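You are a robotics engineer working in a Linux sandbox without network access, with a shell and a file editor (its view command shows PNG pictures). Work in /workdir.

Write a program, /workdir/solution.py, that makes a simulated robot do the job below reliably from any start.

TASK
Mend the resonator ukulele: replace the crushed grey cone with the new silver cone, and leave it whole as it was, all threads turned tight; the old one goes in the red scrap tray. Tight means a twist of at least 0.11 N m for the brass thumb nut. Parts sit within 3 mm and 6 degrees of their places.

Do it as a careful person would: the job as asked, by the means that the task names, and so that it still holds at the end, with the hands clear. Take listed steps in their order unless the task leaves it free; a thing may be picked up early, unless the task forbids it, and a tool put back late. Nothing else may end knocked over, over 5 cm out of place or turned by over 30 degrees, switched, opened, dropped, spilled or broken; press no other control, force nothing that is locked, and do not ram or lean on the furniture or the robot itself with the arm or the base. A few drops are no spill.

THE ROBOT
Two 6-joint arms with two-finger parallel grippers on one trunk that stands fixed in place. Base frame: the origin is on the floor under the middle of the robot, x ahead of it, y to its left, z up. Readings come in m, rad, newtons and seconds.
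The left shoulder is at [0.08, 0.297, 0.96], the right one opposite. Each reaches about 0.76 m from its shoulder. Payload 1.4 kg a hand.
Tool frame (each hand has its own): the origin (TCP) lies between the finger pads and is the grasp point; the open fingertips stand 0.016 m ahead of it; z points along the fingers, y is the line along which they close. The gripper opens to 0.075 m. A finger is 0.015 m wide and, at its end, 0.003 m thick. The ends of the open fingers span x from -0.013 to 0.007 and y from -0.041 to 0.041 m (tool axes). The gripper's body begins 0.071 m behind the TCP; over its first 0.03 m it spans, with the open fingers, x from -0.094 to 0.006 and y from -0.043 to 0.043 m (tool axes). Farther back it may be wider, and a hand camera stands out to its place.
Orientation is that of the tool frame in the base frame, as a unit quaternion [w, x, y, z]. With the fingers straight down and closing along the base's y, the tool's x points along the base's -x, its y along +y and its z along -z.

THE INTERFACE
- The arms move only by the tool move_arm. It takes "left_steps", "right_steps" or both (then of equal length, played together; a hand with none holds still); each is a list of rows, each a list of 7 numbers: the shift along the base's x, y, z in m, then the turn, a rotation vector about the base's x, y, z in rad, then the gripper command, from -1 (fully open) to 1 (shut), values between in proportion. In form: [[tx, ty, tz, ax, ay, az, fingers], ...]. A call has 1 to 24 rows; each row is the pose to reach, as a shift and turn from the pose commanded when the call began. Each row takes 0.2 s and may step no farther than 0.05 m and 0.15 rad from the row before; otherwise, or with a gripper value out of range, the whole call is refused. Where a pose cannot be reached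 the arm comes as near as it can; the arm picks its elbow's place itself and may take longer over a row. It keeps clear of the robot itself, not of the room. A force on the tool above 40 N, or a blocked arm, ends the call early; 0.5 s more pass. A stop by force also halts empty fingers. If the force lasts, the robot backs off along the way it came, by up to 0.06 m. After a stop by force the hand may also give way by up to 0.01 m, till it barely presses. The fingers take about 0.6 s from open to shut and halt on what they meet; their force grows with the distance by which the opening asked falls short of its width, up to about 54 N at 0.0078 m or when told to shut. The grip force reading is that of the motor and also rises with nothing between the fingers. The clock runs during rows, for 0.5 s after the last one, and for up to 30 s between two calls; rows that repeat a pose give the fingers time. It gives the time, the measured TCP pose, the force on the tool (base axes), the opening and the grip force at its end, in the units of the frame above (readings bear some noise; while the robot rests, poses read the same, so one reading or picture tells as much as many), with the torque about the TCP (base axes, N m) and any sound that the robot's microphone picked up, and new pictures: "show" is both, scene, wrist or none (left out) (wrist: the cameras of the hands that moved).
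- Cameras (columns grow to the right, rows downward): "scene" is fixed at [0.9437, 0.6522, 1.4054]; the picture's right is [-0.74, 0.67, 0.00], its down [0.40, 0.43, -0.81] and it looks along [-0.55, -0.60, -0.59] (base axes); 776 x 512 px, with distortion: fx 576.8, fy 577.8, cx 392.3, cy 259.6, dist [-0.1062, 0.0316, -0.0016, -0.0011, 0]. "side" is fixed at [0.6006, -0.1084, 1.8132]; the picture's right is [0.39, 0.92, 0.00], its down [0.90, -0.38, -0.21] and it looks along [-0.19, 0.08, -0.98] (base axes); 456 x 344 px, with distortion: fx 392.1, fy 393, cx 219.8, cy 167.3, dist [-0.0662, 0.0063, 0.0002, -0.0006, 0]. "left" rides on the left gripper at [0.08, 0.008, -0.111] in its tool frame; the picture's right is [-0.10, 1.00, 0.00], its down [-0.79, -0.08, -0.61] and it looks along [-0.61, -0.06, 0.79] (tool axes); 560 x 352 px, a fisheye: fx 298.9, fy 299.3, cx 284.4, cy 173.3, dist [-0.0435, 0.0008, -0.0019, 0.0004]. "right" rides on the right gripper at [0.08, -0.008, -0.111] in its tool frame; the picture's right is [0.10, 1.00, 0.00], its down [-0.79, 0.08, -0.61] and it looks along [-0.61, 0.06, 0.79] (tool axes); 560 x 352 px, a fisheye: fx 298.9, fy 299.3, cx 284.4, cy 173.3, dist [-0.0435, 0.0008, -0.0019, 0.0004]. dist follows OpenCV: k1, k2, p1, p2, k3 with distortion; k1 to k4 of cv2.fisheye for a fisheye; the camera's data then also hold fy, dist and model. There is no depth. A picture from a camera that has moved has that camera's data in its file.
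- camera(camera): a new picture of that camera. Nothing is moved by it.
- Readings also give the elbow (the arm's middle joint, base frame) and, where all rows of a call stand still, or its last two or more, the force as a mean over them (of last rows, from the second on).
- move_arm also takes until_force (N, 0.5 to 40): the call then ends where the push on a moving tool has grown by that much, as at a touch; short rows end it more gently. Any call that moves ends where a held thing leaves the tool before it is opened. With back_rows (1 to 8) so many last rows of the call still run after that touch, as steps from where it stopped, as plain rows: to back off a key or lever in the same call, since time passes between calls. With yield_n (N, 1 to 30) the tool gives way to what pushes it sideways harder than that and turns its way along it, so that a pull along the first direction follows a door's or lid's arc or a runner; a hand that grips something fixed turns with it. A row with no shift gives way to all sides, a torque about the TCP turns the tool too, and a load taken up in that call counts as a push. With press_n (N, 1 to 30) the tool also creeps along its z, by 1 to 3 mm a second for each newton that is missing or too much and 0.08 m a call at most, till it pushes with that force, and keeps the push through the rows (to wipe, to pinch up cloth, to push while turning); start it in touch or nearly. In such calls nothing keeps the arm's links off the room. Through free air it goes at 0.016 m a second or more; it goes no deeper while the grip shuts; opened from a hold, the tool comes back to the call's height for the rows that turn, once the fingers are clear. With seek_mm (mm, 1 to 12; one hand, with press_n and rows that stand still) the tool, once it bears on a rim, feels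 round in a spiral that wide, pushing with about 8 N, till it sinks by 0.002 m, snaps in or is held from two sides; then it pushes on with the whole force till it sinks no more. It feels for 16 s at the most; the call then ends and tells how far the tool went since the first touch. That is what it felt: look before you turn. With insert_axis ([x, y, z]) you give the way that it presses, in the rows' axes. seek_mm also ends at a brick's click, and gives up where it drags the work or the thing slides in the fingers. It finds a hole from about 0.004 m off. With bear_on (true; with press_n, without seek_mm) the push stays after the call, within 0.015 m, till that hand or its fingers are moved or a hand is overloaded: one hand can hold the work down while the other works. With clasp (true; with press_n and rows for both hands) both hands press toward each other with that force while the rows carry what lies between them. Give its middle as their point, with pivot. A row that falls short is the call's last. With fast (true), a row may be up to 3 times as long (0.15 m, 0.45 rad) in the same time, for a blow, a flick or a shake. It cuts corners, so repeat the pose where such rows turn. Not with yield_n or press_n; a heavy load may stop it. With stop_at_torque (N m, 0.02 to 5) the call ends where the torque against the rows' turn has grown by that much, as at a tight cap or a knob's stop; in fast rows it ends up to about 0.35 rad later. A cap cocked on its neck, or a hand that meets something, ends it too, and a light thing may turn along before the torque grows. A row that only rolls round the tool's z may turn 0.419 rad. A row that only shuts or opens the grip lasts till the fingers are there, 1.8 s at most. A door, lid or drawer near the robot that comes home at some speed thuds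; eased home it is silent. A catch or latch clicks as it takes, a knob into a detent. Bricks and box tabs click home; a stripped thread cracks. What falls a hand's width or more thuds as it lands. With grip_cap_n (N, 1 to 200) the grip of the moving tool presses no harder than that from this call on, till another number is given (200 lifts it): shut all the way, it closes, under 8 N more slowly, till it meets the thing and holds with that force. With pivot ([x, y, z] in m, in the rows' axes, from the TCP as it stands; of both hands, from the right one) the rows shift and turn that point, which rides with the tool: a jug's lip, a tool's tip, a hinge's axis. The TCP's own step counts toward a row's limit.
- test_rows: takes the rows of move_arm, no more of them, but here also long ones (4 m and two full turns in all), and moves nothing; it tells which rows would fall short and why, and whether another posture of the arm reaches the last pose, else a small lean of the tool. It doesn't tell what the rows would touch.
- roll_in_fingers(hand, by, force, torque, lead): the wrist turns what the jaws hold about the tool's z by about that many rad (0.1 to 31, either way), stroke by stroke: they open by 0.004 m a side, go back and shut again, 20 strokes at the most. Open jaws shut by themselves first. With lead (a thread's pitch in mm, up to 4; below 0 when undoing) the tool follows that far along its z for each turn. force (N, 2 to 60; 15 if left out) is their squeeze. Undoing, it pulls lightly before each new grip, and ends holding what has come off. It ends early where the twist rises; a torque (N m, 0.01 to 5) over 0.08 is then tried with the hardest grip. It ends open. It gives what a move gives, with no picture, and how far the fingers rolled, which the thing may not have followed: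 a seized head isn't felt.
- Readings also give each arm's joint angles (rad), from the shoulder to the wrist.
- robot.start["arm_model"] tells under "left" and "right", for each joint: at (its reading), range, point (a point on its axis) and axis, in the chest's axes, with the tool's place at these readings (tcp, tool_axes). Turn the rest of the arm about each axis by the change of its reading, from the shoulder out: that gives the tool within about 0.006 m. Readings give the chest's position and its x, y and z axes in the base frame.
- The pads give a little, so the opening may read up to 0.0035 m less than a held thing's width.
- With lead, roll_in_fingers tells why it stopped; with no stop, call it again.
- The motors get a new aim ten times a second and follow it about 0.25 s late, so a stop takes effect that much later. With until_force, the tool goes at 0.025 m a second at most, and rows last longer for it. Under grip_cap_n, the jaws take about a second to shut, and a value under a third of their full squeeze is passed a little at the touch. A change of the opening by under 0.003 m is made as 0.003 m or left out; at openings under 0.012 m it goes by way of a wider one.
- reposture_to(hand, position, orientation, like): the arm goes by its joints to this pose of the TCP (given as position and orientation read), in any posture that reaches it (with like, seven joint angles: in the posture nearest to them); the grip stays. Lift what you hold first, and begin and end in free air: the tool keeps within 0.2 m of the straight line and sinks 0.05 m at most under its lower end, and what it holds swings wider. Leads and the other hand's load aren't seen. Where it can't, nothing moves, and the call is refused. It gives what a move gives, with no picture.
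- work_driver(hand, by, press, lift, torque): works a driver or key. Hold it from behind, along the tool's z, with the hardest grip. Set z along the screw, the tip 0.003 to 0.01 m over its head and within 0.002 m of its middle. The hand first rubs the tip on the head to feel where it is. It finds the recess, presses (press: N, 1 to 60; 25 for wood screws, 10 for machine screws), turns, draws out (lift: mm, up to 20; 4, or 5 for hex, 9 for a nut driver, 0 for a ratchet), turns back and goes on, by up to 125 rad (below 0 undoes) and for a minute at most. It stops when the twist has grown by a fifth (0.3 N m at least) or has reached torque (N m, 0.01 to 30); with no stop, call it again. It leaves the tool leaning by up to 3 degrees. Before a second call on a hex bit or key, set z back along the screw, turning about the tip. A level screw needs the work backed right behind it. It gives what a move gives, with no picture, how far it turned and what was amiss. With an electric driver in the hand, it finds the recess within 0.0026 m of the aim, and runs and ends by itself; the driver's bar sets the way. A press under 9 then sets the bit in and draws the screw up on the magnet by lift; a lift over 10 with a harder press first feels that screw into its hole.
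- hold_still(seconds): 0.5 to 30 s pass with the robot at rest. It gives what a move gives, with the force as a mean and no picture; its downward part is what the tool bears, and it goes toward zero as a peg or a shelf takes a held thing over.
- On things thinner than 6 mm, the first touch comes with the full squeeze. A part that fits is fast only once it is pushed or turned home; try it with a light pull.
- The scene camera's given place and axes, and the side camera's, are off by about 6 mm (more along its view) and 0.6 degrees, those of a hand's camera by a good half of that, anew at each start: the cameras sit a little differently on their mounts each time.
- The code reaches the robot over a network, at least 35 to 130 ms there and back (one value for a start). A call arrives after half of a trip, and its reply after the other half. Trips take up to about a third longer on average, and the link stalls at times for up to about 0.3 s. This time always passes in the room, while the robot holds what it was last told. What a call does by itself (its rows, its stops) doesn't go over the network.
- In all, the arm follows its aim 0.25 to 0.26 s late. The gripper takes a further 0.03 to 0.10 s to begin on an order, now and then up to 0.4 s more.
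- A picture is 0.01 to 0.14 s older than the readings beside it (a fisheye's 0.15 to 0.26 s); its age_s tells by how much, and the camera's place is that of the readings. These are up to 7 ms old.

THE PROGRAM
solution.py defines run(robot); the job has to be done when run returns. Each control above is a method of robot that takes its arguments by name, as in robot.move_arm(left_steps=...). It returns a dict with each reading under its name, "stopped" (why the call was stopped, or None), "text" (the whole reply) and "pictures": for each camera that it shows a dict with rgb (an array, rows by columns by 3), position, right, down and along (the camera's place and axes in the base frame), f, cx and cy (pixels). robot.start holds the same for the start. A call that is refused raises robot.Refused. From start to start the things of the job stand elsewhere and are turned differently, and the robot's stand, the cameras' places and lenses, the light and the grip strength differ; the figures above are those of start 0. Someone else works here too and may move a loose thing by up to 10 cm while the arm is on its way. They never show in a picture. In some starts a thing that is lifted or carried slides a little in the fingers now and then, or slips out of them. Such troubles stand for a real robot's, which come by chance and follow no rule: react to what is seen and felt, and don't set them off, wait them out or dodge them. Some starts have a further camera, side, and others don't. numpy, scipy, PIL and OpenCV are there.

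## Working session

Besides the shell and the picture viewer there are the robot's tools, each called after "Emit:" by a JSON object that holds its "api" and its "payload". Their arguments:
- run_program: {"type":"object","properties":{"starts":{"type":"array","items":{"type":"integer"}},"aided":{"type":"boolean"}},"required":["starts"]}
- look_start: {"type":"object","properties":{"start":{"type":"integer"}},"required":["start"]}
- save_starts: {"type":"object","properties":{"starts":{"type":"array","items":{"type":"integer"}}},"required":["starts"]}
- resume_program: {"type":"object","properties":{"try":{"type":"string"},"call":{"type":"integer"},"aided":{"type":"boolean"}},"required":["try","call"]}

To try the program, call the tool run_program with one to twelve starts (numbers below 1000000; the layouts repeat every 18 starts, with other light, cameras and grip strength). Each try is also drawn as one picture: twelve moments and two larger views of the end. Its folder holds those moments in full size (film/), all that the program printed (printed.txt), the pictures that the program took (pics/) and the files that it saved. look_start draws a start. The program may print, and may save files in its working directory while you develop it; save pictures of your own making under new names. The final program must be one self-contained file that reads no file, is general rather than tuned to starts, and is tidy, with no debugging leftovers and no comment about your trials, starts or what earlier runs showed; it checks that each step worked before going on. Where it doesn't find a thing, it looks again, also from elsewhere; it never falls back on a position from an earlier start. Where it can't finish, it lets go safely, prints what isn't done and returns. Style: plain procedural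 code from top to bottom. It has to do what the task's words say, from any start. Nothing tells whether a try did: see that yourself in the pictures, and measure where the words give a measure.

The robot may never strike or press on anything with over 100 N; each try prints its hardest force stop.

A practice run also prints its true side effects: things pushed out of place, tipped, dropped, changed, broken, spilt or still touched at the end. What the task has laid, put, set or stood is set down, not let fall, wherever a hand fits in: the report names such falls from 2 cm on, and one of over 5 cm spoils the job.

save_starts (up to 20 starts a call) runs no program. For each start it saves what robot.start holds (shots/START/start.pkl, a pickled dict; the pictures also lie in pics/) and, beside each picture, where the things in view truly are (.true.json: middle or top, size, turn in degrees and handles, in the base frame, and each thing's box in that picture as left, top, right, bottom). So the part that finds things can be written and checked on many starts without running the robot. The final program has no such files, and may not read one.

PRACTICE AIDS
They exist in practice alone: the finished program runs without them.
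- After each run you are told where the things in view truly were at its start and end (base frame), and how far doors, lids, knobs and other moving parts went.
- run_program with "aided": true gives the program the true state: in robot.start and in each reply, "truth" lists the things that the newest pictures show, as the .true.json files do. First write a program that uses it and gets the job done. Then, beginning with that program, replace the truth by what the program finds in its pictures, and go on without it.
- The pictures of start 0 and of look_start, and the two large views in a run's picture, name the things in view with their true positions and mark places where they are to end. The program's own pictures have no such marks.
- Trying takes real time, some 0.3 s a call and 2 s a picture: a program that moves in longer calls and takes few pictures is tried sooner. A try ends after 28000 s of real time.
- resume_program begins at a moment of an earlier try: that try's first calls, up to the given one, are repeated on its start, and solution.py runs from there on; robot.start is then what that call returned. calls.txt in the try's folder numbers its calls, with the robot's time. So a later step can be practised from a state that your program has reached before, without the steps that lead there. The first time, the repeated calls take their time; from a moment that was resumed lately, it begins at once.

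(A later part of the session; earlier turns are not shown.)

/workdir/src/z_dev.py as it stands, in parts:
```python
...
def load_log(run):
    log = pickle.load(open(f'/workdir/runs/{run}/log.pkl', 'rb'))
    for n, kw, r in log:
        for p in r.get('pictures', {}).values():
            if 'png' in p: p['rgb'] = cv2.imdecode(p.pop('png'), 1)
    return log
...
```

```bash
cd /workdir && cat src/y_run.py src/z_dev.py build.py
```

```text
# ---------------------------------------------------------------- the job

def look_over(job):
    """Find the body, the tray and the new cone, map the table, and keep a place free for the plate."""
    arm = job.left
    park(job.right)
    if not arm.ready:
        prepare_arm(job, arm)
    views = table_views(arm)
    seen = fixed_views(job)
    for thing in (job.tray, job.new_cone):
        if thing.pose is None:
            thing.pose = next(iter(likely_poses(job, seen + views, thing, [TABLE])), None)
    if not job.new_cone.seated:
        locate(job, arm, job.new_cone)
    locate(job, arm, job.body)
    map_table(job, views)
    if job.plate.seated:
        job.kept = choose_grip(job, arm, job.plate, free_spots(job, arm, job.plate)).goal
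    truth('cone', 'plate', 'tray')


def take_off(job, part):
    """Take a nut, the plate or the bridge off the body and set it on the table."""
    arm = job.left
    if not part.seated:
        locate(job, arm, part)
        if part.pose[2, 3] < TABLE + 15 * MM:
            return
    if part.seated and part.outline is NUT:
        unscrew(job, arm, part)
    else:
        if part is job.plate:
            travel(arm, look_pose(arm, job.kept[:3, 3], height=CRUISE + 0.03), look=True)
            check_spot(job, arm, part, job.kept)
        fetch(job, arm, part, lambda: free_spots(job, arm, part))
    set_aside(job, arm)


def tray_seat(job, arm):
    """The place for the crushed cone in the tray's frame: a little toward the arm from the middle of its floor."""
    x, y, _ = apply(inv(job.tray.pose), arm.pivots[0])
    return level(*np.clip([x / 40, y / 40], -8 * MM, 8 * MM), 4 * MM)


def in_tray(job):
    middle = (inv(job.tray.pose) @ job.old_cone.pose)[:3, 3]
    return not job.old_cone.seated and abs(middle[:2]).max() < 23 * MM and middle[2] < 12 * MM


def scrap_old_cone(job):
    """Lay the crushed cone in the tray, with the arm that needs to lean less for it."""
    cone, leans = job.old_cone, {}
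    if job.tray.pose is None:
        locate(job, job.left, job.tray)
    if cone.astray:
        locate(job, job.right if job.right.ready else job.left, cone)
    for arm in (job.left, job.right):
        try:
            grip = choose_grip(job, arm, cone, [job.tray.pose @ tray_seat(job, arm)])
            leans[arm.side] = max(grip.tilt, 35 * DEG) + 1 - grip.spare
        except Trouble:
            leans[arm.side] = np.inf
    arm, idle = (job.left, job.right) if leans['left'] < leans['right'] + DEG else (job.right, job.left)
    park(idle)
    if not arm.ready:
        prepare_arm(job, arm)
    locate(job, arm, job.tray)
    fetch(job, arm, cone, lambda: [job.tray.pose @ tray_seat(job, arm)])
    seat = bring_over(job, arm, job.tray, tray_seat(job, arm))
    lower_onto(arm, job.tray.pose @ seat)
    locate(job, arm, job.tray)
    if not (sight(job, arm, cone) and in_tray(job)):
        raise gone_astray(cone, 'does not lie in the tray')
    park(job.right)


def put_back(job, part):
    """Seat the new cone, the bridge or the plate in the body, and check by a picture that it sits right."""
    arm, body, keyed = job.left, job.body, bool(part.period)
    fetch(job, arm, part, lambda: [body.pose @ part.seat], keyed)
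    press_home(job, arm, bring_over(job, arm, body, part.seat, keyed))
    release(arm)
    sight(job, arm, body)
    seat = body.pose @ part.seat
    outline, spread = (HUB, freedom(2, 0.2, 0.01, 0.01)) if part is job.new_cone else (part.outline, freedom(2, 2, 1, 2))
    found = fit(hand_view(arm), outline, seat, spread, (6, 4, 2, 2))
    off = untwist(inv(seat) @ found.pose)
    note('seated', part.name, round(found.share, 2), pose=found.pose, was=seat)
    if found.share < (0.3 if part is job.new_cone else 0.5) or norm(off[:3]) > 3 * MM or norm(off[3:]) > 4 * DEG:
        raise gone_astray(part, 'does not sit right')
    part.seated = True
    place(job, body, body.pose)
    if part is job.new_cone:
        job.bridge.seat[:2, 3] = off[:2]


def finish(job):
    park(job.left)
    park(job.right)


def list_steps(job):
    return [('look over the table', look_over),
            *[(f'take off thumb nut {k + 1}', take_off, nut) for k, nut in enumerate(job.nuts)],
            ('take off the cover plate', take_off, job.plate),
            ('take off the bridge', take_off, job.bridge),
            ('lay the crushed cone in the tray', scrap_old_cone),
            ('seat the new cone', put_back, job.new_cone),
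            ('put the bridge back', put_back, job.bridge),
            ('put the cover plate back', put_back, job.plate),
            *[(f'screw on thumb nut {k + 1}', screw_on, nut) for k, nut in enumerate(job.nuts)],
            ('draw the hands back', finish)]


def free_hands(job):
    for arm in (job.left, job.right):
        for _ in range(3):
            with suppress(Trouble, job.robot.Refused):
                let_go(job, arm)
                break


def tidy_up(job):
    """Stand a nut, the plate or the bridge that is astray on the table, and look the table over afresh."""
    arm = job.left
    for part in (*job.nuts, job.plate, job.bridge):
        if part.astray:
            locate(job, arm, part)
        if part.astray:
            grip = choose_grip(job, arm, part, free_spots(job, arm, part))
            pick(job, arm, part, grip.heading, grip.tilt)
            set_aside(job, arm)
    if not job.old_cone.astray and not job.new_cone.astray:
        look_over(job)


def attempt(job, step, *parts):
    """Do a step; after a mishap, free the hands, tidy up and begin it afresh. Gives what defeated it."""
    for tries in range(5):
        try:
            if tries:
                tidy_up(job)
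            step(job, *parts)
            return None
        except (Trouble, job.robot.Refused) as trouble:
            mishap = str(trouble)
            note('TROUBLE', trouble)
            free_hands(job)
    return mishap


def run(robot):
    job = make_job(robot)
    steps = list_steps(job)
    for k, (_, step, *parts) in enumerate(steps):
        mishap = attempt(job, step, *parts)
        if mishap is not None:
            print(f'Stopped, as {mishap}. Not done:', '; '.join(words for words, *_ in steps[k:]))
            return


# ================================================================ development only
import pickle, time, sys
np.set_printoptions(precision=1, suppress=True, linewidth=170)
REC = None
def mmdeg(T): x = untwist(T); return np.r_[x[:3] * 1e3, np.degrees(x[3:])].round(1)
def note(*a, pose=None, was=None):
    s = ' '.join(map(str, a))
    if pose is not None: s += ' ' + str(mmdeg(pose if was is None else inv(was) @ pose))
    print('  #%d t%.0f' % (len(REC.log) - 1, REC.clock) if REC else '', s)
class Trouble(Exception):
    def __init__(s, *a): super().__init__(*a); note('raised:', *a)
def truth(*names):
    r = next((r for _, _, r in REC.log[::-1] if r.get('truth')), {})
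    out = []
    for t in r.get('truth', []):
        if any(n in t['name'] for n in names): out.append(' '.join(map(str, (t['name'].split()[-1], t.get('centre'), t.get('yaw'), t.get('tilt') or '', t.get('foot_top_z')[0]))))
    if out: print('        TRUE', ' | '.join(out))
def packed(r):
    return {**r, 'pictures': {n: {**{k: v for k, v in p.items() if k != 'rgb'}, 'png': cv2.imencode('.png', p['rgb'])[1]} for n, p in r.get('pictures', {}).items()}}
class Rec:
    def __init__(s, robot): s._r = robot; s.start = robot.start; s.Refused = robot.Refused; s.log = [('start', {}, robot.start)]; s.clock = 0
    def __getattr__(s, n):
        f = getattr(s._r, n)
        def g(**kw):
            try: r = f(**kw)
            except s.Refused as e:
                print('REFUSED', n, e); s.log.append((n, kw, {'refused': str(e)})); raise
            s.log.append((n, kw, packed(r))); s.clock = r.get('clock', s.clock)
            ex = [l for l in r['text'].split('\n') if not l.startswith(('left_', 'right_', 'clock', 'chest', 'left joints', 'right joints'))]
            if r.get('stopped') or (ex and n != 'camera'): print('  #%d t%.0f' % (len(s.log) - 1, s.clock), 'REPLY', r.get('stopped'), ex)
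            return r
        return g
    def dump(s):
        for n, kw, r in s.log:
            for p in r.get('pictures', {}).values():
                if 'rgb' in p: p['png'] = cv2.imencode('.png', p.pop('rgb'))[1]
        pickle.dump(s.log, open('log.pkl', 'wb'))
def checkpoint(job, k):
    robot = job.robot; keep = (job.left.reply, job.right.reply)
    job.robot = job.left.robot = job.right.robot = job.left.reply = job.right.reply = None
    pickle.dump((len(robot.log) - 1, job), open('step%02d.pkl' % k, 'wb'))
    job.robot = job.left.robot = job.right.robot = robot; job.left.reply, job.right.reply = keep
def load_log(run):
    log = pickle.load(open(f'/workdir/runs/{run}/log.pkl', 'rb'))
    for n, kw, r in log:
        for p in r.get('pictures', {}).values():
            if 'png' in p: p['rgb'] = cv2.imdecode(p.pop('png'), 1)
    return log
def load_job(run, k, robot=None):
    call, job = pickle.load(open(f'/workdir/runs/{run}/step%02d.pkl' % k, 'rb')); log = load_log(run)[:call + 1]
    job.robot = job.left.robot = job.right.robot = robot
    job.left.reply = job.right.reply = next(r for _, _, r in log[::-1] if 'clock' in r)
    for p in job.parts: p.shut = max(0, p.width - 8 * MM); p.outline = next(o for o in (NUT, PLATE, BRIDGE, CONE, CRUSHED_CONE) if o.shape == p.outline.shape)
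    for p in (job.body, job.tray, *job.parts): p.astray = getattr(p, 'astray', False); p.rims = PLATE_RIMS if p is job.plate else BRIDGE_DISC if p is job.bridge else p.outline
    job.mat = getattr(job, 'mat', False)
    if robot: robot.log[:] = log; robot.start = log[0][2]
    return job
DROP = {}
_play = play
def play(arm, reads, openings, **options):
    if DROP.get('rows') is not None and holds(arm) and 'fast' not in options:
        up = [i for i, r in enumerate(reads) if r[2, 3] - (arm.read[2, 3] - true_pose(arm)[2, 3]) > arm.came_from[2, 3] + 8 * MM or DROP.get('up')]
        up = [i for i in up if not np.allclose(reads[i], ([arm.aim] + list(reads))[i])]
        if up: DROP['up'] = True
        if DROP['rows'] < len(up):
            n = up[DROP['rows']]; DROP.clear(); wide = arm.load.width + 5 * MM; options.pop('show', None)
            rr = (list(reads) + [reads[-1]] * 2)[:n + 2][:24]
            _play(arm, rr, list(openings[:n]) + [wide] * (len(rr) - n), **options)
            _play(arm, [arm.aim] * 3, [arm.load.shut] * 3)
            note('DROPPED', arm.load.name, pose=true_pose(arm) @ arm.held)
            raise Trouble('dropped')
        DROP['rows'] -= len(up)
    _play(arm, reads, openings, **options)
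def run(robot):
    global REC
    robot = REC = Rec(robot); t0 = time.time()
    import io; real_out = sys.stdout; buf = sys.stdout = io.StringIO()
    try:
        if RESUME:
            import glob
            def far(d):
                j = pickle.load(open(d + '/step%02d.pkl' % RESUME[1], 'rb'))[1]
                return norm(j.left.read[:3, 3] - robot.start['left_position']) + norm(j.right.read[:3, 3] - robot.start['right_position'])
            d = min((f.rsplit('/', 1)[0] for f in glob.glob(f'/workdir/runs/{RESUME[0]}*/step%02d.pkl' % RESUME[1])), key=far); print('resumed from', d, far(d))
        job = load_job(d.split('/')[-1], RESUME[1], robot) if RESUME else make_job(robot)
        steps = list_steps(job); k = 90
        for k in range(RESUME[1] if RESUME else 0, min(LAST + 1, len(steps))):
            checkpoint(job, k); print('STEP', k, steps[k][0], 'call', len(robot.log) - 1, 't', robot.clock, 'real %.0f' % (time.time() - t0))
            DROP.clear()
            if k in DROPS:
                rng = np.random.default_rng(int(robot.start['pictures']['left']['f'] * 1e4 + k) % 2**31); DROP['rows'] = int(rng.integers(*{4: (0, 12), 5: (0, 10), 6: (1, 22), 7: (3, 18), 8: (1, 16), 9: (2, 16)}.get(k, (1, 12)))); note('plan', DROP)
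            try: e = attempt(job, *steps[k][1:]) if RETRY else steps[k][1](job, *steps[k][2:])
            except (Trouble, robot.Refused) as x: e = str(x)
            if e is not None:
                print('GAVE UP', e); break
        else:
            checkpoint(job, k + 1); print('END call', len(robot.log) - 1, 't', robot.clock, 'real %.0f' % (time.time() - t0))
            try:
                if EXTRA: exec(open('/workdir/' + EXTRA).read(), {**globals(), 'job': job})
            except Exception as e:
                import traceback; traceback.print_exc(file=sys.stdout); print('GAVE extra', repr(e))
    finally:
        robot.dump(); sys.stdout = real_out; open('notes.txt', 'w').write(buf.getvalue())
        print('\n'.join(l[:150] for l in buf.getvalue().split('\n') if any(w in l for w in ('TROUBLE', 'GAVE', 'END', 'REFUSED')) and 'TROUBLE dropped' not in l))
"""build.py [dev] [last=N] [resume=run:step] [extra=file]"""
import sys, glob, re
o = dict(a.split('=') if '=' in a else (a, 1) for a in sys.argv[1:])
s = ''.join(open(f).read() for f in sorted(glob.glob('/workdir/src/[a-y]_*.py')))
if 'dev' in o:
    r = o.get('resume'); r = (r.split(':')[0], int(r.split(':')[1])) if r else None
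    s += open('/workdir/src/z_dev.py').read() + f"LAST = {o.get('last', 99)}\nRESUME = {r!r}\nRETRY = {'noretry' not in o}\nEXTRA = {o.get('extra')!r}\nDROPS = [{o.get('drops', '')}]\n"
    if r:
        import pickle
        for f in sorted(glob.glob(f'/workdir/runs/{r[0]}*/step%02d.pkl' % r[1])): print(f.split('/')[3], 'resume at call', pickle.load(open(f, 'rb'))[0])
else:
    s = re.sub(r'(?m)^ *(if [^:\n]*: )?(note|truth)\(.*\n', '', s)
compile(s, 'solution.py', 'exec'); open(o.get('out', '/workdir/solution.py'), 'w').write(s); print(s.count('\n'), 'lines')
```

```bash
cd /workdir && cat nt; W=170 ./nt 045_start93 6 7 | head -120
```

```text
#!/bin/bash
# nt RUN_startS [fromstep] [tostep]
awk -v a=${2:-0} -v b=${3:-99} '/^STEP/{s=$2} s>=a&&s<=b' /workdir/runs/$1/notes.txt | cut -c1-${W:-170}
STEP 6 lay the crushed cone in the tray call 264 t 754.2 real 1982
  #264 t754 grip left crushed cone swing 0 tilt 35 spare 1 [ 300.9 -243.7  744.     0.     0.     9. ]
  #264 t754 grip right crushed cone swing 0 tilt 35 spare 1 [ 299.9 -252.2  744.     0.     0.     9. ]
  #265 t756 REPLY None ['stops so far: 1, the hardest at 40 N']
  #266 t759 REPLY None ['stops so far: 1, the hardest at 40 N']
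  #266 t759 sight tray 0.51 60 [  9.4 -32.9   2.8  -0.7   0.2   0.1]
  #267 t761 REPLY None ['stops so far: 1, the hardest at 40 N']
  #267 t761 sight tray 0.67 79 [ 10.6 -37.2  -1.   -0.5   0.2   0. ]
  #267 t761 grip left crushed cone swing 0 tilt 44 spare 1 [ 316.9 -278.8  742.9   -0.5    0.2    9. ]
  #268 t766 REPLY None ['stops so far: 1, the hardest at 40 N']
  #268 t766 sight body 1.0 161 [ 0.6 -0.3 -1.   0.  -0.3 -0. ]
  #268 t766 grip left crushed cone swing 0 tilt 44 spare 1 [ 316.9 -278.8  742.9   -0.5    0.2    9. ]
  #269 t768 REPLY None ['stops so far: 1, the hardest at 40 N']
  #269 t768 sight body 0.99 161 [ 0.6 -0.5  0.5  0.  -0.4  0.2]
  #270 t769 REPLY None ['stops so far: 1, the hardest at 40 N']
  #271 t770 REPLY None ['stops so far: 1, the hardest at 40 N']
  #272 t772 REPLY None ['stops so far: 1, the hardest at 40 N']
  #272 t772 shut crushed cone 0.0224 53.8 [ 0.6  0.6  0.7  0.1 -0.2 -0.2]
  #273 t775 REPLY None ['stops so far: 1, the hardest at 40 N']
  #273 t775 sight body 0.96 49 [-0.1  0.4  0.7  0.1 -0.2 -0.1]
  #273 t775 lifted [ -0.3  -1.3  50.5   0.2   0.7 148.9]
  #273 t775 held crushed cone 0.62 66 [0.2 0.9 0.7 0.3 0.2 0. ]
  #274 t779 REPLY None ['stops so far: 1, the hardest at 40 N']
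  #274 t779 held crushed cone 0.78 83 [-0.   0.2 -0.  -0.7 -0.1  0. ]
  #274 t779 sight tray 0.74 14 [-13.4 -14.1  -0.2   0.   -0.   -1.5]
  #275 t781 REPLY None ['stops so far: 1, the hardest at 40 N']
  #275 t781 sight tray 0.89 32 [-22.2 -10.4  -0.3  -0.    0.   -0.3]
  #276 t783 REPLY None ['stops so far: 1, the hardest at 40 N']
  #276 t783 held crushed cone 0.66 71 [ 0.  -0.1  0.  -0.  -0.   0. ]
  #276 t783 sight tray 0.5 8 [10.7 17.9  0.3  0.   0.  -1.5]
  #277 t785 REPLY None ['stops so far: 1, the hardest at 40 N']
  #277 t785 sight tray 0.92 34 [ 1.5 -1.7  0.8 -0.3  0.2 -0.8]
  #278 t787 REPLY None ['stops so far: 1, the hardest at 40 N']
  #279 t789 REPLY None ['stops so far: 1, the hardest at 40 N']
  #279 t789 held crushed cone 0.82 87 [-0.1  0.2  0.1  0.3 -0.  -0. ]
  #279 t789 sight tray 0.48 12 [ 5.3 -5.8  0.3 -0.   0.  -0.5]
  #280 t791 REPLY None ['stops so far: 1, the hardest at 40 N']
  #280 t791 raised: the arm did not get where it was sent
  #280 t791 TROUBLE the arm did not get where it was sent
  #281 t796 REPLY None ['stops so far: 1, the hardest at 40 N']
  #281 t796 raised: the arm did not get where it was sent
  #282 t798 REPLY None ['stops so far: 1, the hardest at 40 N']
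  #282 t798 held crushed cone 0.58 57 [-0.6 -2.8  0.1 -6.   1.2 -0.1]
  #282 t798 spot crushed cone 118 of 1394 green 118
  #283 t800 REPLY None ['left hand out of reach, approached as far as the arm can: row 1 (row 1: the arm is stretched; short by 0.003 m and 0.017 rad)', 'stops so far: 1,
  #283 t800 raised: the arm did not get where it was sent
  #283 t800 raised: there is no place in reach for the crushed cone
  #284 t803 REPLY None ['stops so far: 1, the hardest at 40 N']
  #285 t804 REPLY None ['stops so far: 1, the hardest at 40 N']
  #285 t804 raised: the arm did not get where it was sent
  #285 t804 raised: there is no place in reach for the crushed cone
  #285 t804 raised: there is no place in reach for the crushed cone
  #285 t804 raised: there is no place in reach for the crushed cone
  #286 t807 REPLY stopped in row 5 (left hand): the force on the tool passed its limit at 76 N (the readings are from after the stop); the commanded pose is now the measu
  #286 t807 raised: stopped in row 5 (left hand): the force on the tool passed its limit at 76 N (the readings are from after the stop); the commanded pose is now the mea
  #287 t808 REPLY None ['stops so far: 2, the hardest at 76 N']
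  #288 t810 REPLY None ['stops so far: 2, the hardest at 76 N']
  #289 t811 REPLY None ['stops so far: 2, the hardest at 76 N']
  #290 t814 REPLY None ['stops so far: 2, the hardest at 76 N']
  #291 t816 REPLY None ['stops so far: 2, the hardest at 76 N']
  #292 t816 REPLY None ['stops so far: 2, the hardest at 76 N']
  #293 t817 REPLY None ['stops so far: 2, the hardest at 76 N']
  #294 t820 REPLY None ['stops so far: 2, the hardest at 76 N']
  #295 t822 REPLY None ['stops so far: 2, the hardest at 76 N']
  #296 t825 REPLY None ['stops so far: 2, the hardest at 76 N']
  #297 t830 REPLY None ['stops so far: 2, the hardest at 76 N']
  #298 t831 REPLY None ['stops so far: 2, the hardest at 76 N']
  #299 t833 REPLY None ['stops so far: 2, the hardest at 76 N']
  #300 t836 REPLY None ['stops so far: 2, the hardest at 76 N']
  #303 t839 REPLY None ['stops so far: 2, the hardest at 76 N']
  #303 t839 sight new cone 0.89 140 [-0.2 -0.7  0.   0.6  0.   0. ]
  #304 t842 REPLY None ['stops so far: 2, the hardest at 76 N']
  #304 t842 sight body 0.58 61 [-0.8  0.8 -1.3 -0.4 -0.1 -0.3]
  #305 t847 REPLY None ['stops so far: 2, the hardest at 76 N']
  #305 t847 sight body 0.62 82 [-0.3  1.9 -0.5  0.2 -0.2 -0.3]
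        TRUE cone [0.311, 0.375, 0.758] -96.0  0.74 | plate [0.589, 0.296, 0.755] -90.0  0.74 | cone [0.468, 0.136, 0.817] -82.0 9 0.782 | tray [0.324, -0.278, 0.754] -82
  #305 t847 grip left crushed cone swing 0 tilt 44 spare 1 [ 298.7 -293.8  743.4   -0.3    0.2    7.9]
  #305 t847 grip right crushed cone swing 0 tilt 30 spare 1 [ 297.7 -301.2  743.5   -0.3    0.2    7.9]
  #306 t855 REPLY None ['stops so far: 2, the hardest at 76 N']
  #307 t856 REPLY None ['stops so far: 2, the hardest at 76 N']
  #308 t857 REPLY None ['stops so far: 2, the hardest at 76 N']
  #308 t857 mount 0.99 [ 2.  -0.9 -7.2 -0.1  0.1  0. ]
  #309 t862 REPLY None ['stops so far: 2, the hardest at 76 N']
  #309 t862 calibrate: no body 0.67 104
  #311 t862 likely body 0.48 [438. 157. 798.   0.   0. -81.]
  #311 t862 likely body 0.31 [ 513. -203.  798.    0.    0.  -66.]
  #312 t875 REPLY None ['stops so far: 2, the hardest at 76 N']
  #312 t875 calibrate: no body 0.66 99
  #313 t888 REPLY None ['stops so far: 2, the hardest at 76 N']
  #313 t888 calibrate: no body 0.34 59
  #314 t898 REPLY None ['stops so far: 2, the hardest at 76 N']
  #314 t898 calibrate: no body 0.19 33
  #315 t913 REPLY None ['stops so far: 2, the hardest at 76 N']
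  #316 t915 REPLY None ['stops so far: 2, the hardest at 76 N']
  #317 t917 REPLY None ['stops so far: 2, the hardest at 76 N']
  #318 t922 REPLY None ['stops so far: 2, the hardest at 76 N']
  #319 t924 REPLY None ['stops so far: 2, the hardest at 76 N']
  #320 t926 REPLY None ['stops so far: 2, the hardest at 76 N']
  #321 t928 REPLY None ['stops so far: 2, the hardest at 76 N']
  #321 t928 likely body 0.26 [627. 466. 798.   0.   0. 135.]
  #321 t928 likely body 0.26 [366.   7. 798.   0.   0. -15.]
  #321 t928 raised: a place is too far off to be looked at
  #321 t928 raised: a place is too far off to be looked at
  #321 t928 raised: a place is too far off to be looked at
  #321 t928 raised: a place is too far off to be looked at
  #321 t928 raised: a place is too far off to be looked at
  #321 t928 raised: a place is too far off to be looked at
  #321 t928 raised: a place is too far off to be looked at
  #321 t928 raised: a place is too far off to be looked at
  #321 t928 raised: a place is too far off to be looked at
  #321 t928 raised: a place is too far off to be looked at
  #321 t928 raised: a place is too far off to be looked at
  #321 t928 raised: a place is too far off to be looked at
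  #322 t937 REPLY None ['stops so far: 2, the hardest at 76 N']
  #322 t937 calibrate: no body 0.46 78
  #323 t948 REPLY None ['stops so far: 2, the hardest at 76 N']
  #323 t948 calibrate: no body 0.68 115
  #324 t961 REPLY None ['stops so far: 2, the hardest at 76 N']
  #324 t961 calibrate: no body 0.34 55
  #324 t961 raised: the ukulele is nowhere to be seen
```

```bash
cd /workdir && W=170 ./nt 045_start93 2 2 | head -70; cat t56.py; cat pp.py
```

```text
STEP 2 take off thumb nut 2 call 66 t 211.3 real 596
  #67 t214 sight body 0.94 493 [-0.9  1.7 -0.1 -0.1  0.1  0.2]
  #67 t214 swing 15 -112 108
  #68 t217 sight body 0.95 250 [ 2.8  0.2  0.5 -0.  -0.1 -0.2]
  #68 t217 nut height 0.89 39 1.9
        TRUE body [0.456, 0.108, 0.774] -82.0  0.74 | nut [0.438, 0.33, 0.744] 34.0  0.74 | nut [0.523, 0.101, 0.805] -82.0  0.8 | nut [0.394, 0.082, 0.805] -82.0  0.8
  #79 t260 spun 9 0.015 25.7 [-3.7, 1.3, 0.4]
  #82 t266 sight body 0.94 252 [-0.7  1.1  0.9  0.1 -0.2  0. ]
  #82 t266 nut height 1.0 44 5.7
        TRUE body [0.456, 0.108, 0.774] -82.0  0.74 | nut [0.438, 0.33, 0.744] 34.0  0.74 | nut [0.523, 0.101, 0.809] -46.0  0.805 | nut [0.394, 0.082, 0.805] -82.0  0.8
  #85 t274 ease 0.015 [2.4, -0.2, 1.3] [-1.6 -0.1 -0.6  0.1  0.  -0.3]
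  #87 t281 eased 0.015 [-3.7, 1.3, 3.6] [-0.3  0.9 -0.1 -0.1  0.1  0.8]
        TRUE nut [0.438, 0.33, 0.744] 34.0  0.74 | nut [0.523, 0.101, 0.81] 172.0  0.805 | nut [0.394, 0.082, 0.805] -82.0  0.8
  #90 t291 ease 0.0148 [-3.2, 0.7, 0.4] [-1.5 -0.5 -0.2  0.  -0.1 -0.3]
  #92 t298 eased 0.0146 [-3.7, 0.9, 1.6] [ 0.3  0.8  0.  -0.2 -0.   0.9]
        TRUE nut [0.438, 0.33, 0.744] 34.0  0.74 | nut [0.523, 0.1, 0.81] 28.0  0.805 | nut [0.394, 0.082, 0.805] -82.0  0.8
  #95 t307 ease 0.0143 [1.2, -0.3, 0.2] [-0.5 -0.1 -1.2  0.1  0.  -0.2]
  #97 t314 eased 0.0143 [-3.7, 1.1, 4.1] [ 0.5  0.6 -0.3  0.2  0.5  0.6]
        TRUE nut [0.438, 0.33, 0.744] 34.0  0.74 | nut [0.523, 0.1, 0.81] -116.0  0.805 | nut [0.394, 0.082, 0.805] -82.0  0.8
  #100 t325 ease 0.0143 [-3.2, 0.4, -0.2] [-1.   0.  -0.7 -0.1  0.  -0.1]
  #102 t332 eased 0.0141 [-1.2, 1.0, 1.4] [-0.2  0.4  1.8 -0.1 -0.   0.4]
        TRUE nut [0.438, 0.33, 0.744] 34.0  0.74 | nut [0.523, 0.1, 0.81] 107.0  0.805 | nut [0.394, 0.082, 0.805] -82.0  0.8
  #106 t339 sight body 0.94 244 [-0.9  0.5  0.1  0.1 -0.2  0.1]
  #106 t339 nut height 0.98 43 6.7
        TRUE body [0.456, 0.108, 0.774] -82.0  0.74 | nut [0.438, 0.33, 0.744] 34.0  0.74 | nut [0.523, 0.1, 0.81] 107.0  0.805 | nut [0.394, 0.082, 0.805] -82.0  0.8
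  #107 t340 sight body 0.93 241 [ 0.  -0.   0.   0.1 -0.2  0. ]
  #110 t344 shut thumb nut 0.015 36.3 [-0.3 -1.1  0.6  0.1 -0.   0.1]
        TRUE nut [0.438, 0.33, 0.744] 34.0  0.74 | nut [0.523, 0.101, 0.818] 109.0  0.813 | nut [0.394, 0.082, 0.805] -82.0  0.8
  #111 t346 sight body 0.96 259 [ 0.3 -0.2  0.   0.2 -0.3  0. ]
  #111 t346 lifted [  0.1  -0.2   8.8  -0.    0.4 148.1]
  #111 t346 held thumb nut 0.95 42 [-0.1  1.6 -0.   0.1  0.   0. ]
  #112 t349 held thumb nut 0.95 42 [ 0.   0.  -0.   0.1  0.   0. ]
  #112 t349 spot thumb nut 57 of 57 green 57
  #114 t352 REPLY stopped in row 2 (left hand): the force on the tool passed its limit at 40 N (the readings are from after the stop); the commanded pose is now the measu
  #114 t352 raised: stopped in row 2 (left hand): the force on the tool passed its limit at 40 N (the readings are from after the stop); the commanded pose is now the mea
  #114 t352 TROUBLE stopped in row 2 (left hand): the force on the tool passed its limit at 40 N (the readings are from after the stop); the commanded pose is now the mea
  #115 t354 REPLY None ['stops so far: 1, the hardest at 40 N']
  #115 t354 held thumb nut 0.0 0 [ 0.  0.  0. -0. -0.  0.]
  #115 t354 spot thumb nut 57 of 57 green 35
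  #115 t354 raised: the place for the thumb nut is taken
  #116 t357 REPLY None ['stops so far: 1, the hardest at 40 N']
  #116 t357 held thumb nut 0.0 0 [ 0.  0.  0. -0.  0.  0.]
  #116 t357 spot thumb nut 57 of 57 green 57
  #117 t359 REPLY None ['stops so far: 1, the hardest at 40 N']
  #118 t360 REPLY None ['stops so far: 1, the hardest at 40 N']
  #119 t362 REPLY None ['stops so far: 1, the hardest at 40 N']
        TRUE nut [0.438, 0.33, 0.744] 34.0  0.74 | nut [0.324, 0.002, 0.744] 84.0  0.74 | nut [0.394, 0.082, 0.805] -82.0  0.8
  #119 t362 sight thumb nut 0.02 1 [ 1.9 -0.5  0.   0.   0.  -0. ]
  #119 t362 raised: the thumb nut does not lie where it was put
  #120 t363 REPLY None ['stops so far: 1, the hardest at 40 N']
  #121 t368 REPLY None ['stops so far: 1, the hardest at 40 N']
  #122 t370 REPLY None ['stops so far: 1, the hardest at 40 N']
  #123 t370 REPLY None ['stops so far: 1, the hardest at 40 N']
  #124 t375 REPLY None ['stops so far: 1, the hardest at 40 N']
  #125 t378 REPLY None ['stops so far: 1, the hardest at 40 N']
  #126 t382 REPLY None ['stops so far: 1, the hardest at 40 N']
  #126 t382 back in seat 0.0 [ 0.  0.  0. -0. -0. -0.]
  #126 t382 askew thumb nut 2.91 [(2.9, 0.31, 0.0, 0.74), (2.8, 0.32, 0.0, 0.74)] [315.4   0.3 743.6   0.    0.   -0. ]
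        TRUE nut [0.438, 0.33, 0.744] 34.0  0.74 | nut [0.324, 0.002, 0.744] 84.0  0.74 | nut [0.394, 0.082, 0.805] -82.0  0.8
  #126 t382 grip left thumb nut swing 0 tilt 10 spare 1 [314. -40. 740.   0.   0.   0.]
  #127 t390 REPLY None ['stops so far: 1, the hardest at 40 N']
  #127 t390 sight thumb nut 1.0 44 [-1.5  1.5 -0.2 -0.7 -0.2  0. ]
  #128 t391 REPLY None ['stops so far: 1, the hardest at 40 N']
  #129 t392 REPLY None ['stops so far: 1, the hardest at 40 N']
  #130 t393 REPLY None ['stops so far: 1, the hardest at 40 N']
  #130 t393 shut thumb nut 0.0148 43.2 [ 1.7 -0.8  1.8  0.4  0.  -0.3]
  #131 t395 REPLY None ['stops so far: 1, the hardest at 40 N']
        TRUE nut [0.438, 0.33, 0.744] 34.0  0.74 | nut [0.324, 0.001, 0.759] 84.0 1 0.755 | nut [0.394, 0.082, 0.805] -82.0  0.8
  #131 t395 held thumb nut 1.0 44 [ 0.   0.3 -0.   0.1  0.  -0. ]
  #132 t398 REPLY None ['stops so far: 1, the hardest at 40 N']
from dv import *
import re
run,a,b=sys.argv[1],int(sys.argv[2]),int(sys.argv[3]); log=load_log(run); notes=open(f'runs/{run}/notes.txt').read()
for c in range(a,b+1):
    n,kw,r=log[c]; p=np.array(r['left_position'])
    t=min([x for x in r.get('truth',[]) if 'thumb' in x['name']],key=lambda x:norm(np.array(x['centre'])-p),default=None)
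    h=re.findall(r'#%d t\d+ held thumb nut (\S+) \d+ \[(.*?)\]'%c,notes); o=re.findall(r'#%d t\d+ OFF \[.*?\] \[(.*?)\]'%c,notes)
    print(c,np.round(p*1e3,1),'gap %.1f'%(r['left_finger_gap']*1e3),r['left_finger_force'],r['left_ft_force'][2],t and (t['centre'],t['tilt'],np.round((np.array(t['centre'])-p)*1e3)),[(s,' '.join(v.split()[:3])) for s,v in h],o and o[-1].split()[:3])
from dv import *
ims=[]
for a in sys.argv[1:]:
    run,cs=a.split(':'); log=load_log(run)
    for c in map(int,cs.split(',')):
        for n,p in log[c][2].get('pictures',{}).items():
            im=p['rgb'].copy()
            if im.shape[1]>560: im=cv2.resize(im,(534,352),interpolation=cv2.INTER_AREA)
            cv2.putText(im,f'{run} {c}',(5,20),0,0.6,(255,0,255),1); ims.append(im)
save('v/a.png',grid(ims,3))
```

```bash
cd /workdir && cat > t61.py <<'E'
from dv import *
run,a,b=sys.argv[1],int(sys.argv[2]),int(sys.argv[3]); log=load_log(run)
for c in range(a,b+1):
    n,kw,r=log[c]
    if 'left_position' not in r: print(c,n); continue
    side='right' if 'right_steps' in kw else 'left'
    rows=kw.get(side+'_steps',[])
    prev=log[c-1][2]
    print(c,n,len(rows),'last',np.round(rows[-1],3) if rows else '', 'pos',np.round(np.array(r[side+'_position'])*1e3),'F',r[side+'_ft_force'],'q',r[side+'_joint angles'],'elbow',r[side+'_elbow'],'gap',r[side+'_finger_gap'])
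E
python3 t61.py 045_start93 276 288; echo; python3 t61.py 045_start93 111 116; ls runs/045_start93 runs/045_start93/film | head -40; cat runs/045_start93/calls.txt | sed -n '278,288p' | cut -c1-300
```

```text
276 move_arm 6 last [-0.135 -0.08  -0.     0.019  0.005 -0.247  0.573] pos [ 295. -296.  886.] F [-0.3, 2.5, 0.2] q [1.19, 1.04, 0.0, 0.801, 0.506, 1.56, 0.033] elbow [0.1521, 0.07, 1.094] gap 0.0224
277 move_arm 6 last [ 0.119  0.062  0.    -0.    -0.     0.209  0.573] pos [ 414. -229.  883.] F [2.6, -2.8, -0.4] q [0.977, 1.026, 0.0, 0.836, 0.494, 1.56, 0.03] elbow [0.198, 0.0961, 1.0969] gap 0.0224
278 move_arm 5 last [-0.117 -0.063 -0.    -0.005  0.002 -0.224  0.573] pos [ 299. -294.  885.] F [-0.3, -1.2, 0.1] q [1.182, 1.042, 0.0, 0.803, 0.503, 1.546, 0.021] elbow [0.1538, 0.0711, 1.093] gap 0.0224
279 move_arm 4 last [ 0.    -0.    -0.05   0.     0.     0.     0.573] pos [ 299. -295.  838.] F [-0.7, -0.1, 0.2] q [1.182, 1.08, 0.0, 0.916, 0.351, 1.546, 0.021] elbow [0.1561, 0.0661, 1.0838] gap 0.0224
280 move_arm 5 last [ 0.    -0.    -0.056 -0.005 -0.001  0.     0.573] pos [ 304. -314.  805.] F [-2.3, 5.3, 13.2] q [1.182, 1.154, 0.0, 0.965, 0.134, 1.538, 0.023] elbow [0.159, 0.0582, 1.0668] gap 0.0224
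281 move_arm 23 last [0.38  0.442 0.021 0.09  0.039 0.591 0.573] pos [674. 146. 795.] F [3.1, -1.6, -0.3] q [0.199, 1.251, 0.0, 0.691, 0.548, 1.318, -0.302] elbow [0.325, 0.2458, 1.0428] gap 0.0224
282 move_arm 8 last [ 0.01  -0.018  0.031 -0.063 -0.082 -0.009  0.573] pos [686. 129. 826.] F [2.3, -1.0, -0.7] q [0.213, 1.197, 0.0, 0.724, 0.466, 1.292, -0.272] elbow [0.32, 0.244, 1.056] gap 0.0224
283 move_arm 5 last [ 0.002 -0.002 -0.048  0.076  0.075  0.001  0.573] pos [692. 125. 812.] F [-0.9, 1.0, 0.0] q [0.229, 1.414, 0.0, 0.316, 0.705, 1.332, -0.286] elbow [0.3331, 0.2361, 1.001] gap 0.0224
284 move_arm 10 last [-0.247  0.017  0.005 -0.066 -0.039  0.234  0.573] pos [451. 138. 829.] F [-14.5, 7.3, 28.6] q [0.382, 0.328, 0.0, 2.313, -0.33, 1.555, 0.035] elbow [0.1572, 0.261, 1.2099] gap 0.0224
285 move_arm 3 last [0.   0.   0.   0.   0.   0.   0.04] pos [460. 138. 834.] F [-11.4, 7.0, 23.0] q [0.38, 0.332, 0.0, 2.32, -0.389, 1.571, 0.03] elbow [0.1581, 0.2611, 1.2099] gap 0.0362
286 move_arm 5 last [-0.015  0.003 -0.017  0.021  0.072 -0.006  0.04 ] pos [427. 147. 816.] F [-6.1, 1.1, 10.2] q [0.389, 0.312, 0.0, 2.323, -0.213, 1.566, 0.038] elbow [0.153, 0.2621, 1.2112] gap 0.0364
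287 move_arm 3 last [0.   0.   0.   0.   0.   0.   0.04] pos [427. 147. 817.] F [-5.5, 1.4, 10.0] q [0.389, 0.312, 0.0, 2.323, -0.215, 1.566, 0.037] elbow [0.1539, 0.2619, 1.211] gap 0.0364
288 move_arm 5 last [-0.     0.     0.036 -0.    -0.     0.     0.04 ] pos [428. 146. 849.] F [0.6, 0.0, -1.2] q [0.389, 0.222, 0.0, 2.272, -0.072, 1.564, 0.037] elbow [0.1319, 0.27, 1.218] gap 0.0366

111 move_arm 5 last [-0.     0.001  0.013  0.     0.     0.004  0.787] pos [522.  97. 836.] F [0.8, -0.3, -1.2] q [0.408, 0.911, 0.0, 1.072, 0.866, 1.56, 0.03] elbow [0.2699, 0.209, 1.122] gap 0.015
112 move_arm 14 last [-0.202 -0.104 -0.033  0.002 -0.001 -0.453  0.787] pos [320.  -8. 806.] F [0.2, -0.2, -0.4] q [0.864, 0.571, 0.0, 1.798, 0.482, 1.566, 0.037] elbow [0.1659, 0.176, 1.182] gap 0.015
113 move_arm 5 last [ 0.    -0.    -0.05  -0.    -0.001  0.     0.787] pos [319.  -7. 762.] F [-1.3, 1.2, 12.8] q [0.862, 0.665, 0.0, 1.848, 0.339, 1.564, 0.037] elbow [0.1791, 0.1609, 1.1678] gap 0.015
114 move_arm 3 last [0.    0.    0.    0.    0.    0.    0.253] pos [320.  -8. 762.] F [1.0, 0.1, 3.2] q [0.864, 0.665, 0.0, 1.852, 0.33, 1.567, 0.037] elbow [0.1791, 0.1609, 1.1678] gap 0.0279
115 move_arm 10 last [ 0.     0.001  0.044 -0.001 -0.001 -0.004  0.253] pos [319.  -6. 806.] F [-0.8, -0.7, 0.1] q [0.864, 0.56, 0.0, 1.815, 0.473, 1.567, 0.037] elbow [0.1639, 0.1781, 1.1839] gap 0.0279
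116 move_arm 10 last [-0.033 -0.029 -0.     0.     0.    -0.108  0.253] pos [286. -35. 808.] F [-0.3, -0.3, 0.7] q [0.972, 0.565, 0.0, 1.798, 0.483, 1.569, 0.035] elbow [0.1511, 0.1668, 1.1829] gap 0.0279
runs/045_start93:
calls.txt
film
film.png
log.pkl
notes.txt
pics
printed.txt
solution.py
step00.pkl
step01.pkl
step02.pkl
step03.pkl
step04.pkl
step05.pkl
step06.pkl

runs/045_start93/film:
00_0s.png
01_68s.png
02_127s.png
03_185s.png
04_295s.png
05_453s.png
06_702s.png
07_872s.png
08_1019s.png
09_1166s.png
10_1327s.png
11_1503s.png
278 787.2 s move_arm
279 788.6 s move_arm
280 790.6 s move_arm
281 796.0 s move_arm
282 798.4 s move_arm
283 799.6 s move_arm
284 802.6 s move_arm
285 804.0 s move_arm
286 806.9 s move_arm
287 808.2 s move_arm
288 809.8 s move_arm
```

```bash
cd /workdir && python3 pp.py 045_start93:112,115,116,277,279,282; cat dv.py
```

```text
import glob as _g
for _f in sorted(_g.glob('/workdir/src/[a-z]_*.py')): exec(compile(open(_f).read(),_f,'exec'))
import json
np.set_printoptions(precision=3)
def save(name,rgb): cv2.imwrite(name,np.ascontiguousarray(np.uint8(np.clip(rgb,0,255))[...,::-1]))
def fake(start): return SimpleNamespace(start=start)
def show(view,shape=None,pose=None,sc=2,im=None,col=(255,0,255),rad=0.8):
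    if im is None: im=cv2.resize(view.lens['rgb'],None,fx=sc,fy=sc,interpolation=cv2.INTER_CUBIC)
    if shape is not None:
        for u in project(view,apply(pose,shape[:,:3])): cv2.circle(im,tuple(int(v) for v in np.round(((u+0.5)*sc-0.5)*16)),int(rad*16),col,-1,cv2.LINE_AA,4)
    return im
def grid(ims,cols):
    H=max(m.shape[0] for m in ims); W=max(m.shape[1] for m in ims); o=np.zeros(((len(ims)+cols-1)//cols*H,cols*W,3),np.uint8)
    for k,m in enumerate(ims): o[k//cols*H:k//cols*H+m.shape[0],k%cols*W:k%cols*W+m.shape[1]]=m
    return o
def truth_of(i):
    T={}
    for f in sorted(_g.glob(f'/workdir/shots/{i}/pics/*.true.json')):
        for t in json.load(open(f))['things']: T[t['name']]=t
    return T
def view_at(job,log,c,side='left',**k):
    arm=getattr(job,side); take_reading(arm,log[c][2]); return hand_view(arm,**k)
```

View /workdir/v/a.png

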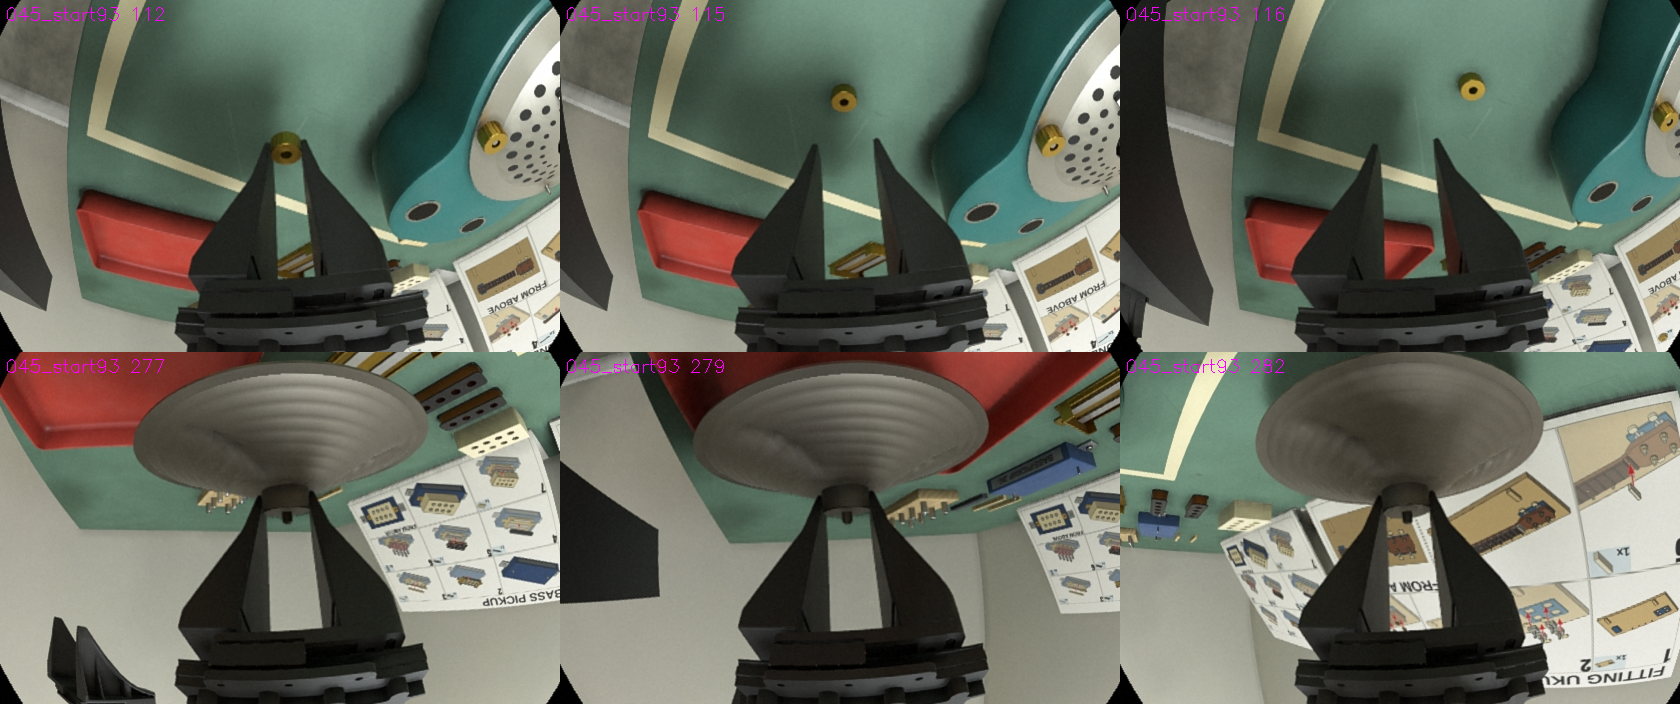

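View /workdir/runs/045_start93/film/06_702s.png

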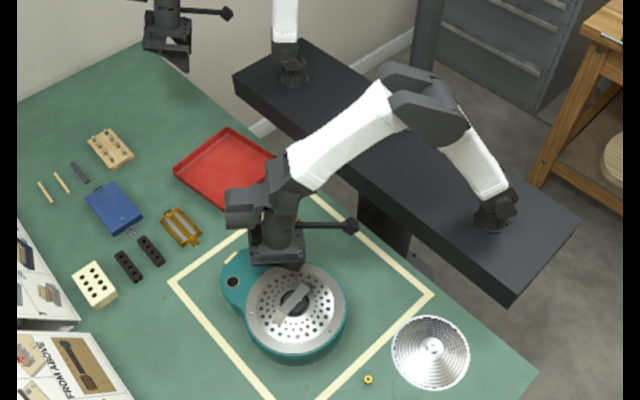

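```bash
cd /workdir && cat > t62.py <<'E'
from dv import *
run,a,b=sys.argv[1],int(sys.argv[2]),int(sys.argv[3]); log=load_log(run)
for c in range(a,b+1):
    n,kw,r=log[c]
    print(c,np.round(np.array(r['left_position'])*1e3),[(t['name'],t['centre'],t['yaw'],t.get('tilt')) for t in r.get('truth',[]) if any(w in t['name'] for w in sys.argv[4:])])
E
python3 t62.py 045_start93 265 283 tray crush; python3 pp.py 045_start93:266,267,274,275,276,277
```

```text
265 [286.  84. 795.] [('crushed grey cone', [0.451, 0.145, 0.792], -81.0, 0), ('red scrap tray', [0.32, -0.267, 0.754], -82.0, 0)]
266 [ 281. -201.  888.] [('crushed grey cone', [0.451, 0.145, 0.792], -81.0, 0), ('red scrap tray', [0.32, -0.267, 0.754], -82.0, 0)]
267 [ 266. -166.  965.] [('crushed grey cone', [0.451, 0.145, 0.792], -81.0, 0), ('red scrap tray', [0.32, -0.267, 0.754], -82.0, 0)]
268 [411. 158. 888.] [('crushed grey cone', [0.451, 0.145, 0.792], -81.0, 0), ('red scrap tray', [0.32, -0.267, 0.754], -82.0, 0)]
269 [444. 143. 842.] [('crushed grey cone', [0.451, 0.145, 0.792], -81.0, 0), ('red scrap tray', [0.32, -0.267, 0.754], -82.0, 0)]
270 [444. 143. 816.] [('crushed grey cone', [0.451, 0.145, 0.792], -81.0, 0), ('red scrap tray', [0.32, -0.267, 0.754], -82.0, 0)]
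271 [445. 142. 816.] [('crushed grey cone', [0.451, 0.145, 0.792], -81.0, 0), ('red scrap tray', [0.32, -0.267, 0.754], -82.0, 0)]
272 [445. 142. 816.] [('crushed grey cone', [0.45, 0.144, 0.793], -81.0, 0), ('red scrap tray', [0.32, -0.267, 0.754], -82.0, 0)]
273 [443. 142. 868.] [('crushed grey cone', [0.449, 0.145, 0.844], -81.0, 1), ('red scrap tray', [0.32, -0.267, 0.754], -82.0, 0)]
274 [ 317. -280.  888.] [('crushed grey cone', [0.325, -0.276, 0.854], -125.0, 1), ('red scrap tray', [0.32, -0.267, 0.754], -82.0, 0)]
275 [ 433. -214.  887.] [('crushed grey cone', [0.441, -0.21, 0.856], -113.0, 1), ('red scrap tray', [0.32, -0.267, 0.754], -82.0, 0)]
276 [ 295. -296.  886.] [('crushed grey cone', [0.303, -0.291, 0.851], -128.0, 2), ('red scrap tray', [0.32, -0.267, 0.754], -82.0, 0)]
277 [ 414. -229.  883.] [('crushed grey cone', [0.422, -0.224, 0.85], -115.0, 2), ('red scrap tray', [0.32, -0.267, 0.754], -82.0, 0)]
278 [ 299. -294.  885.] [('crushed grey cone', [0.307, -0.29, 0.85], -128.0, 2), ('red scrap tray', [0.32, -0.267, 0.754], -82.0, 0)]
279 [ 299. -295.  838.] [('crushed grey cone', [0.307, -0.289, 0.803], -128.0, 2), ('red scrap tray', [0.32, -0.267, 0.754], -82.0, 0)]
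280 [ 304. -314.  805.] [('crushed grey cone', [0.315, -0.311, 0.775], -129.0, 10), ('red scrap tray', [0.325, -0.286, 0.754], -81.0, 0)]
281 [674. 146. 795.] [('crushed grey cone', [0.676, 0.147, 0.77], -94.0, 2), ('red scrap tray', [0.324, -0.278, 0.754], -82.0, 0)]
282 [686. 129. 826.] [('crushed grey cone', [0.691, 0.128, 0.8], -95.0, 5), ('red scrap tray', [0.324, -0.278, 0.754], -82.0, 0)]
283 [692. 125. 812.] [('crushed grey cone', [0.68, 0.129, 0.77], -95.0, 1), ('red scrap tray', [0.324, -0.278, 0.754], -82.0, 0)]
```

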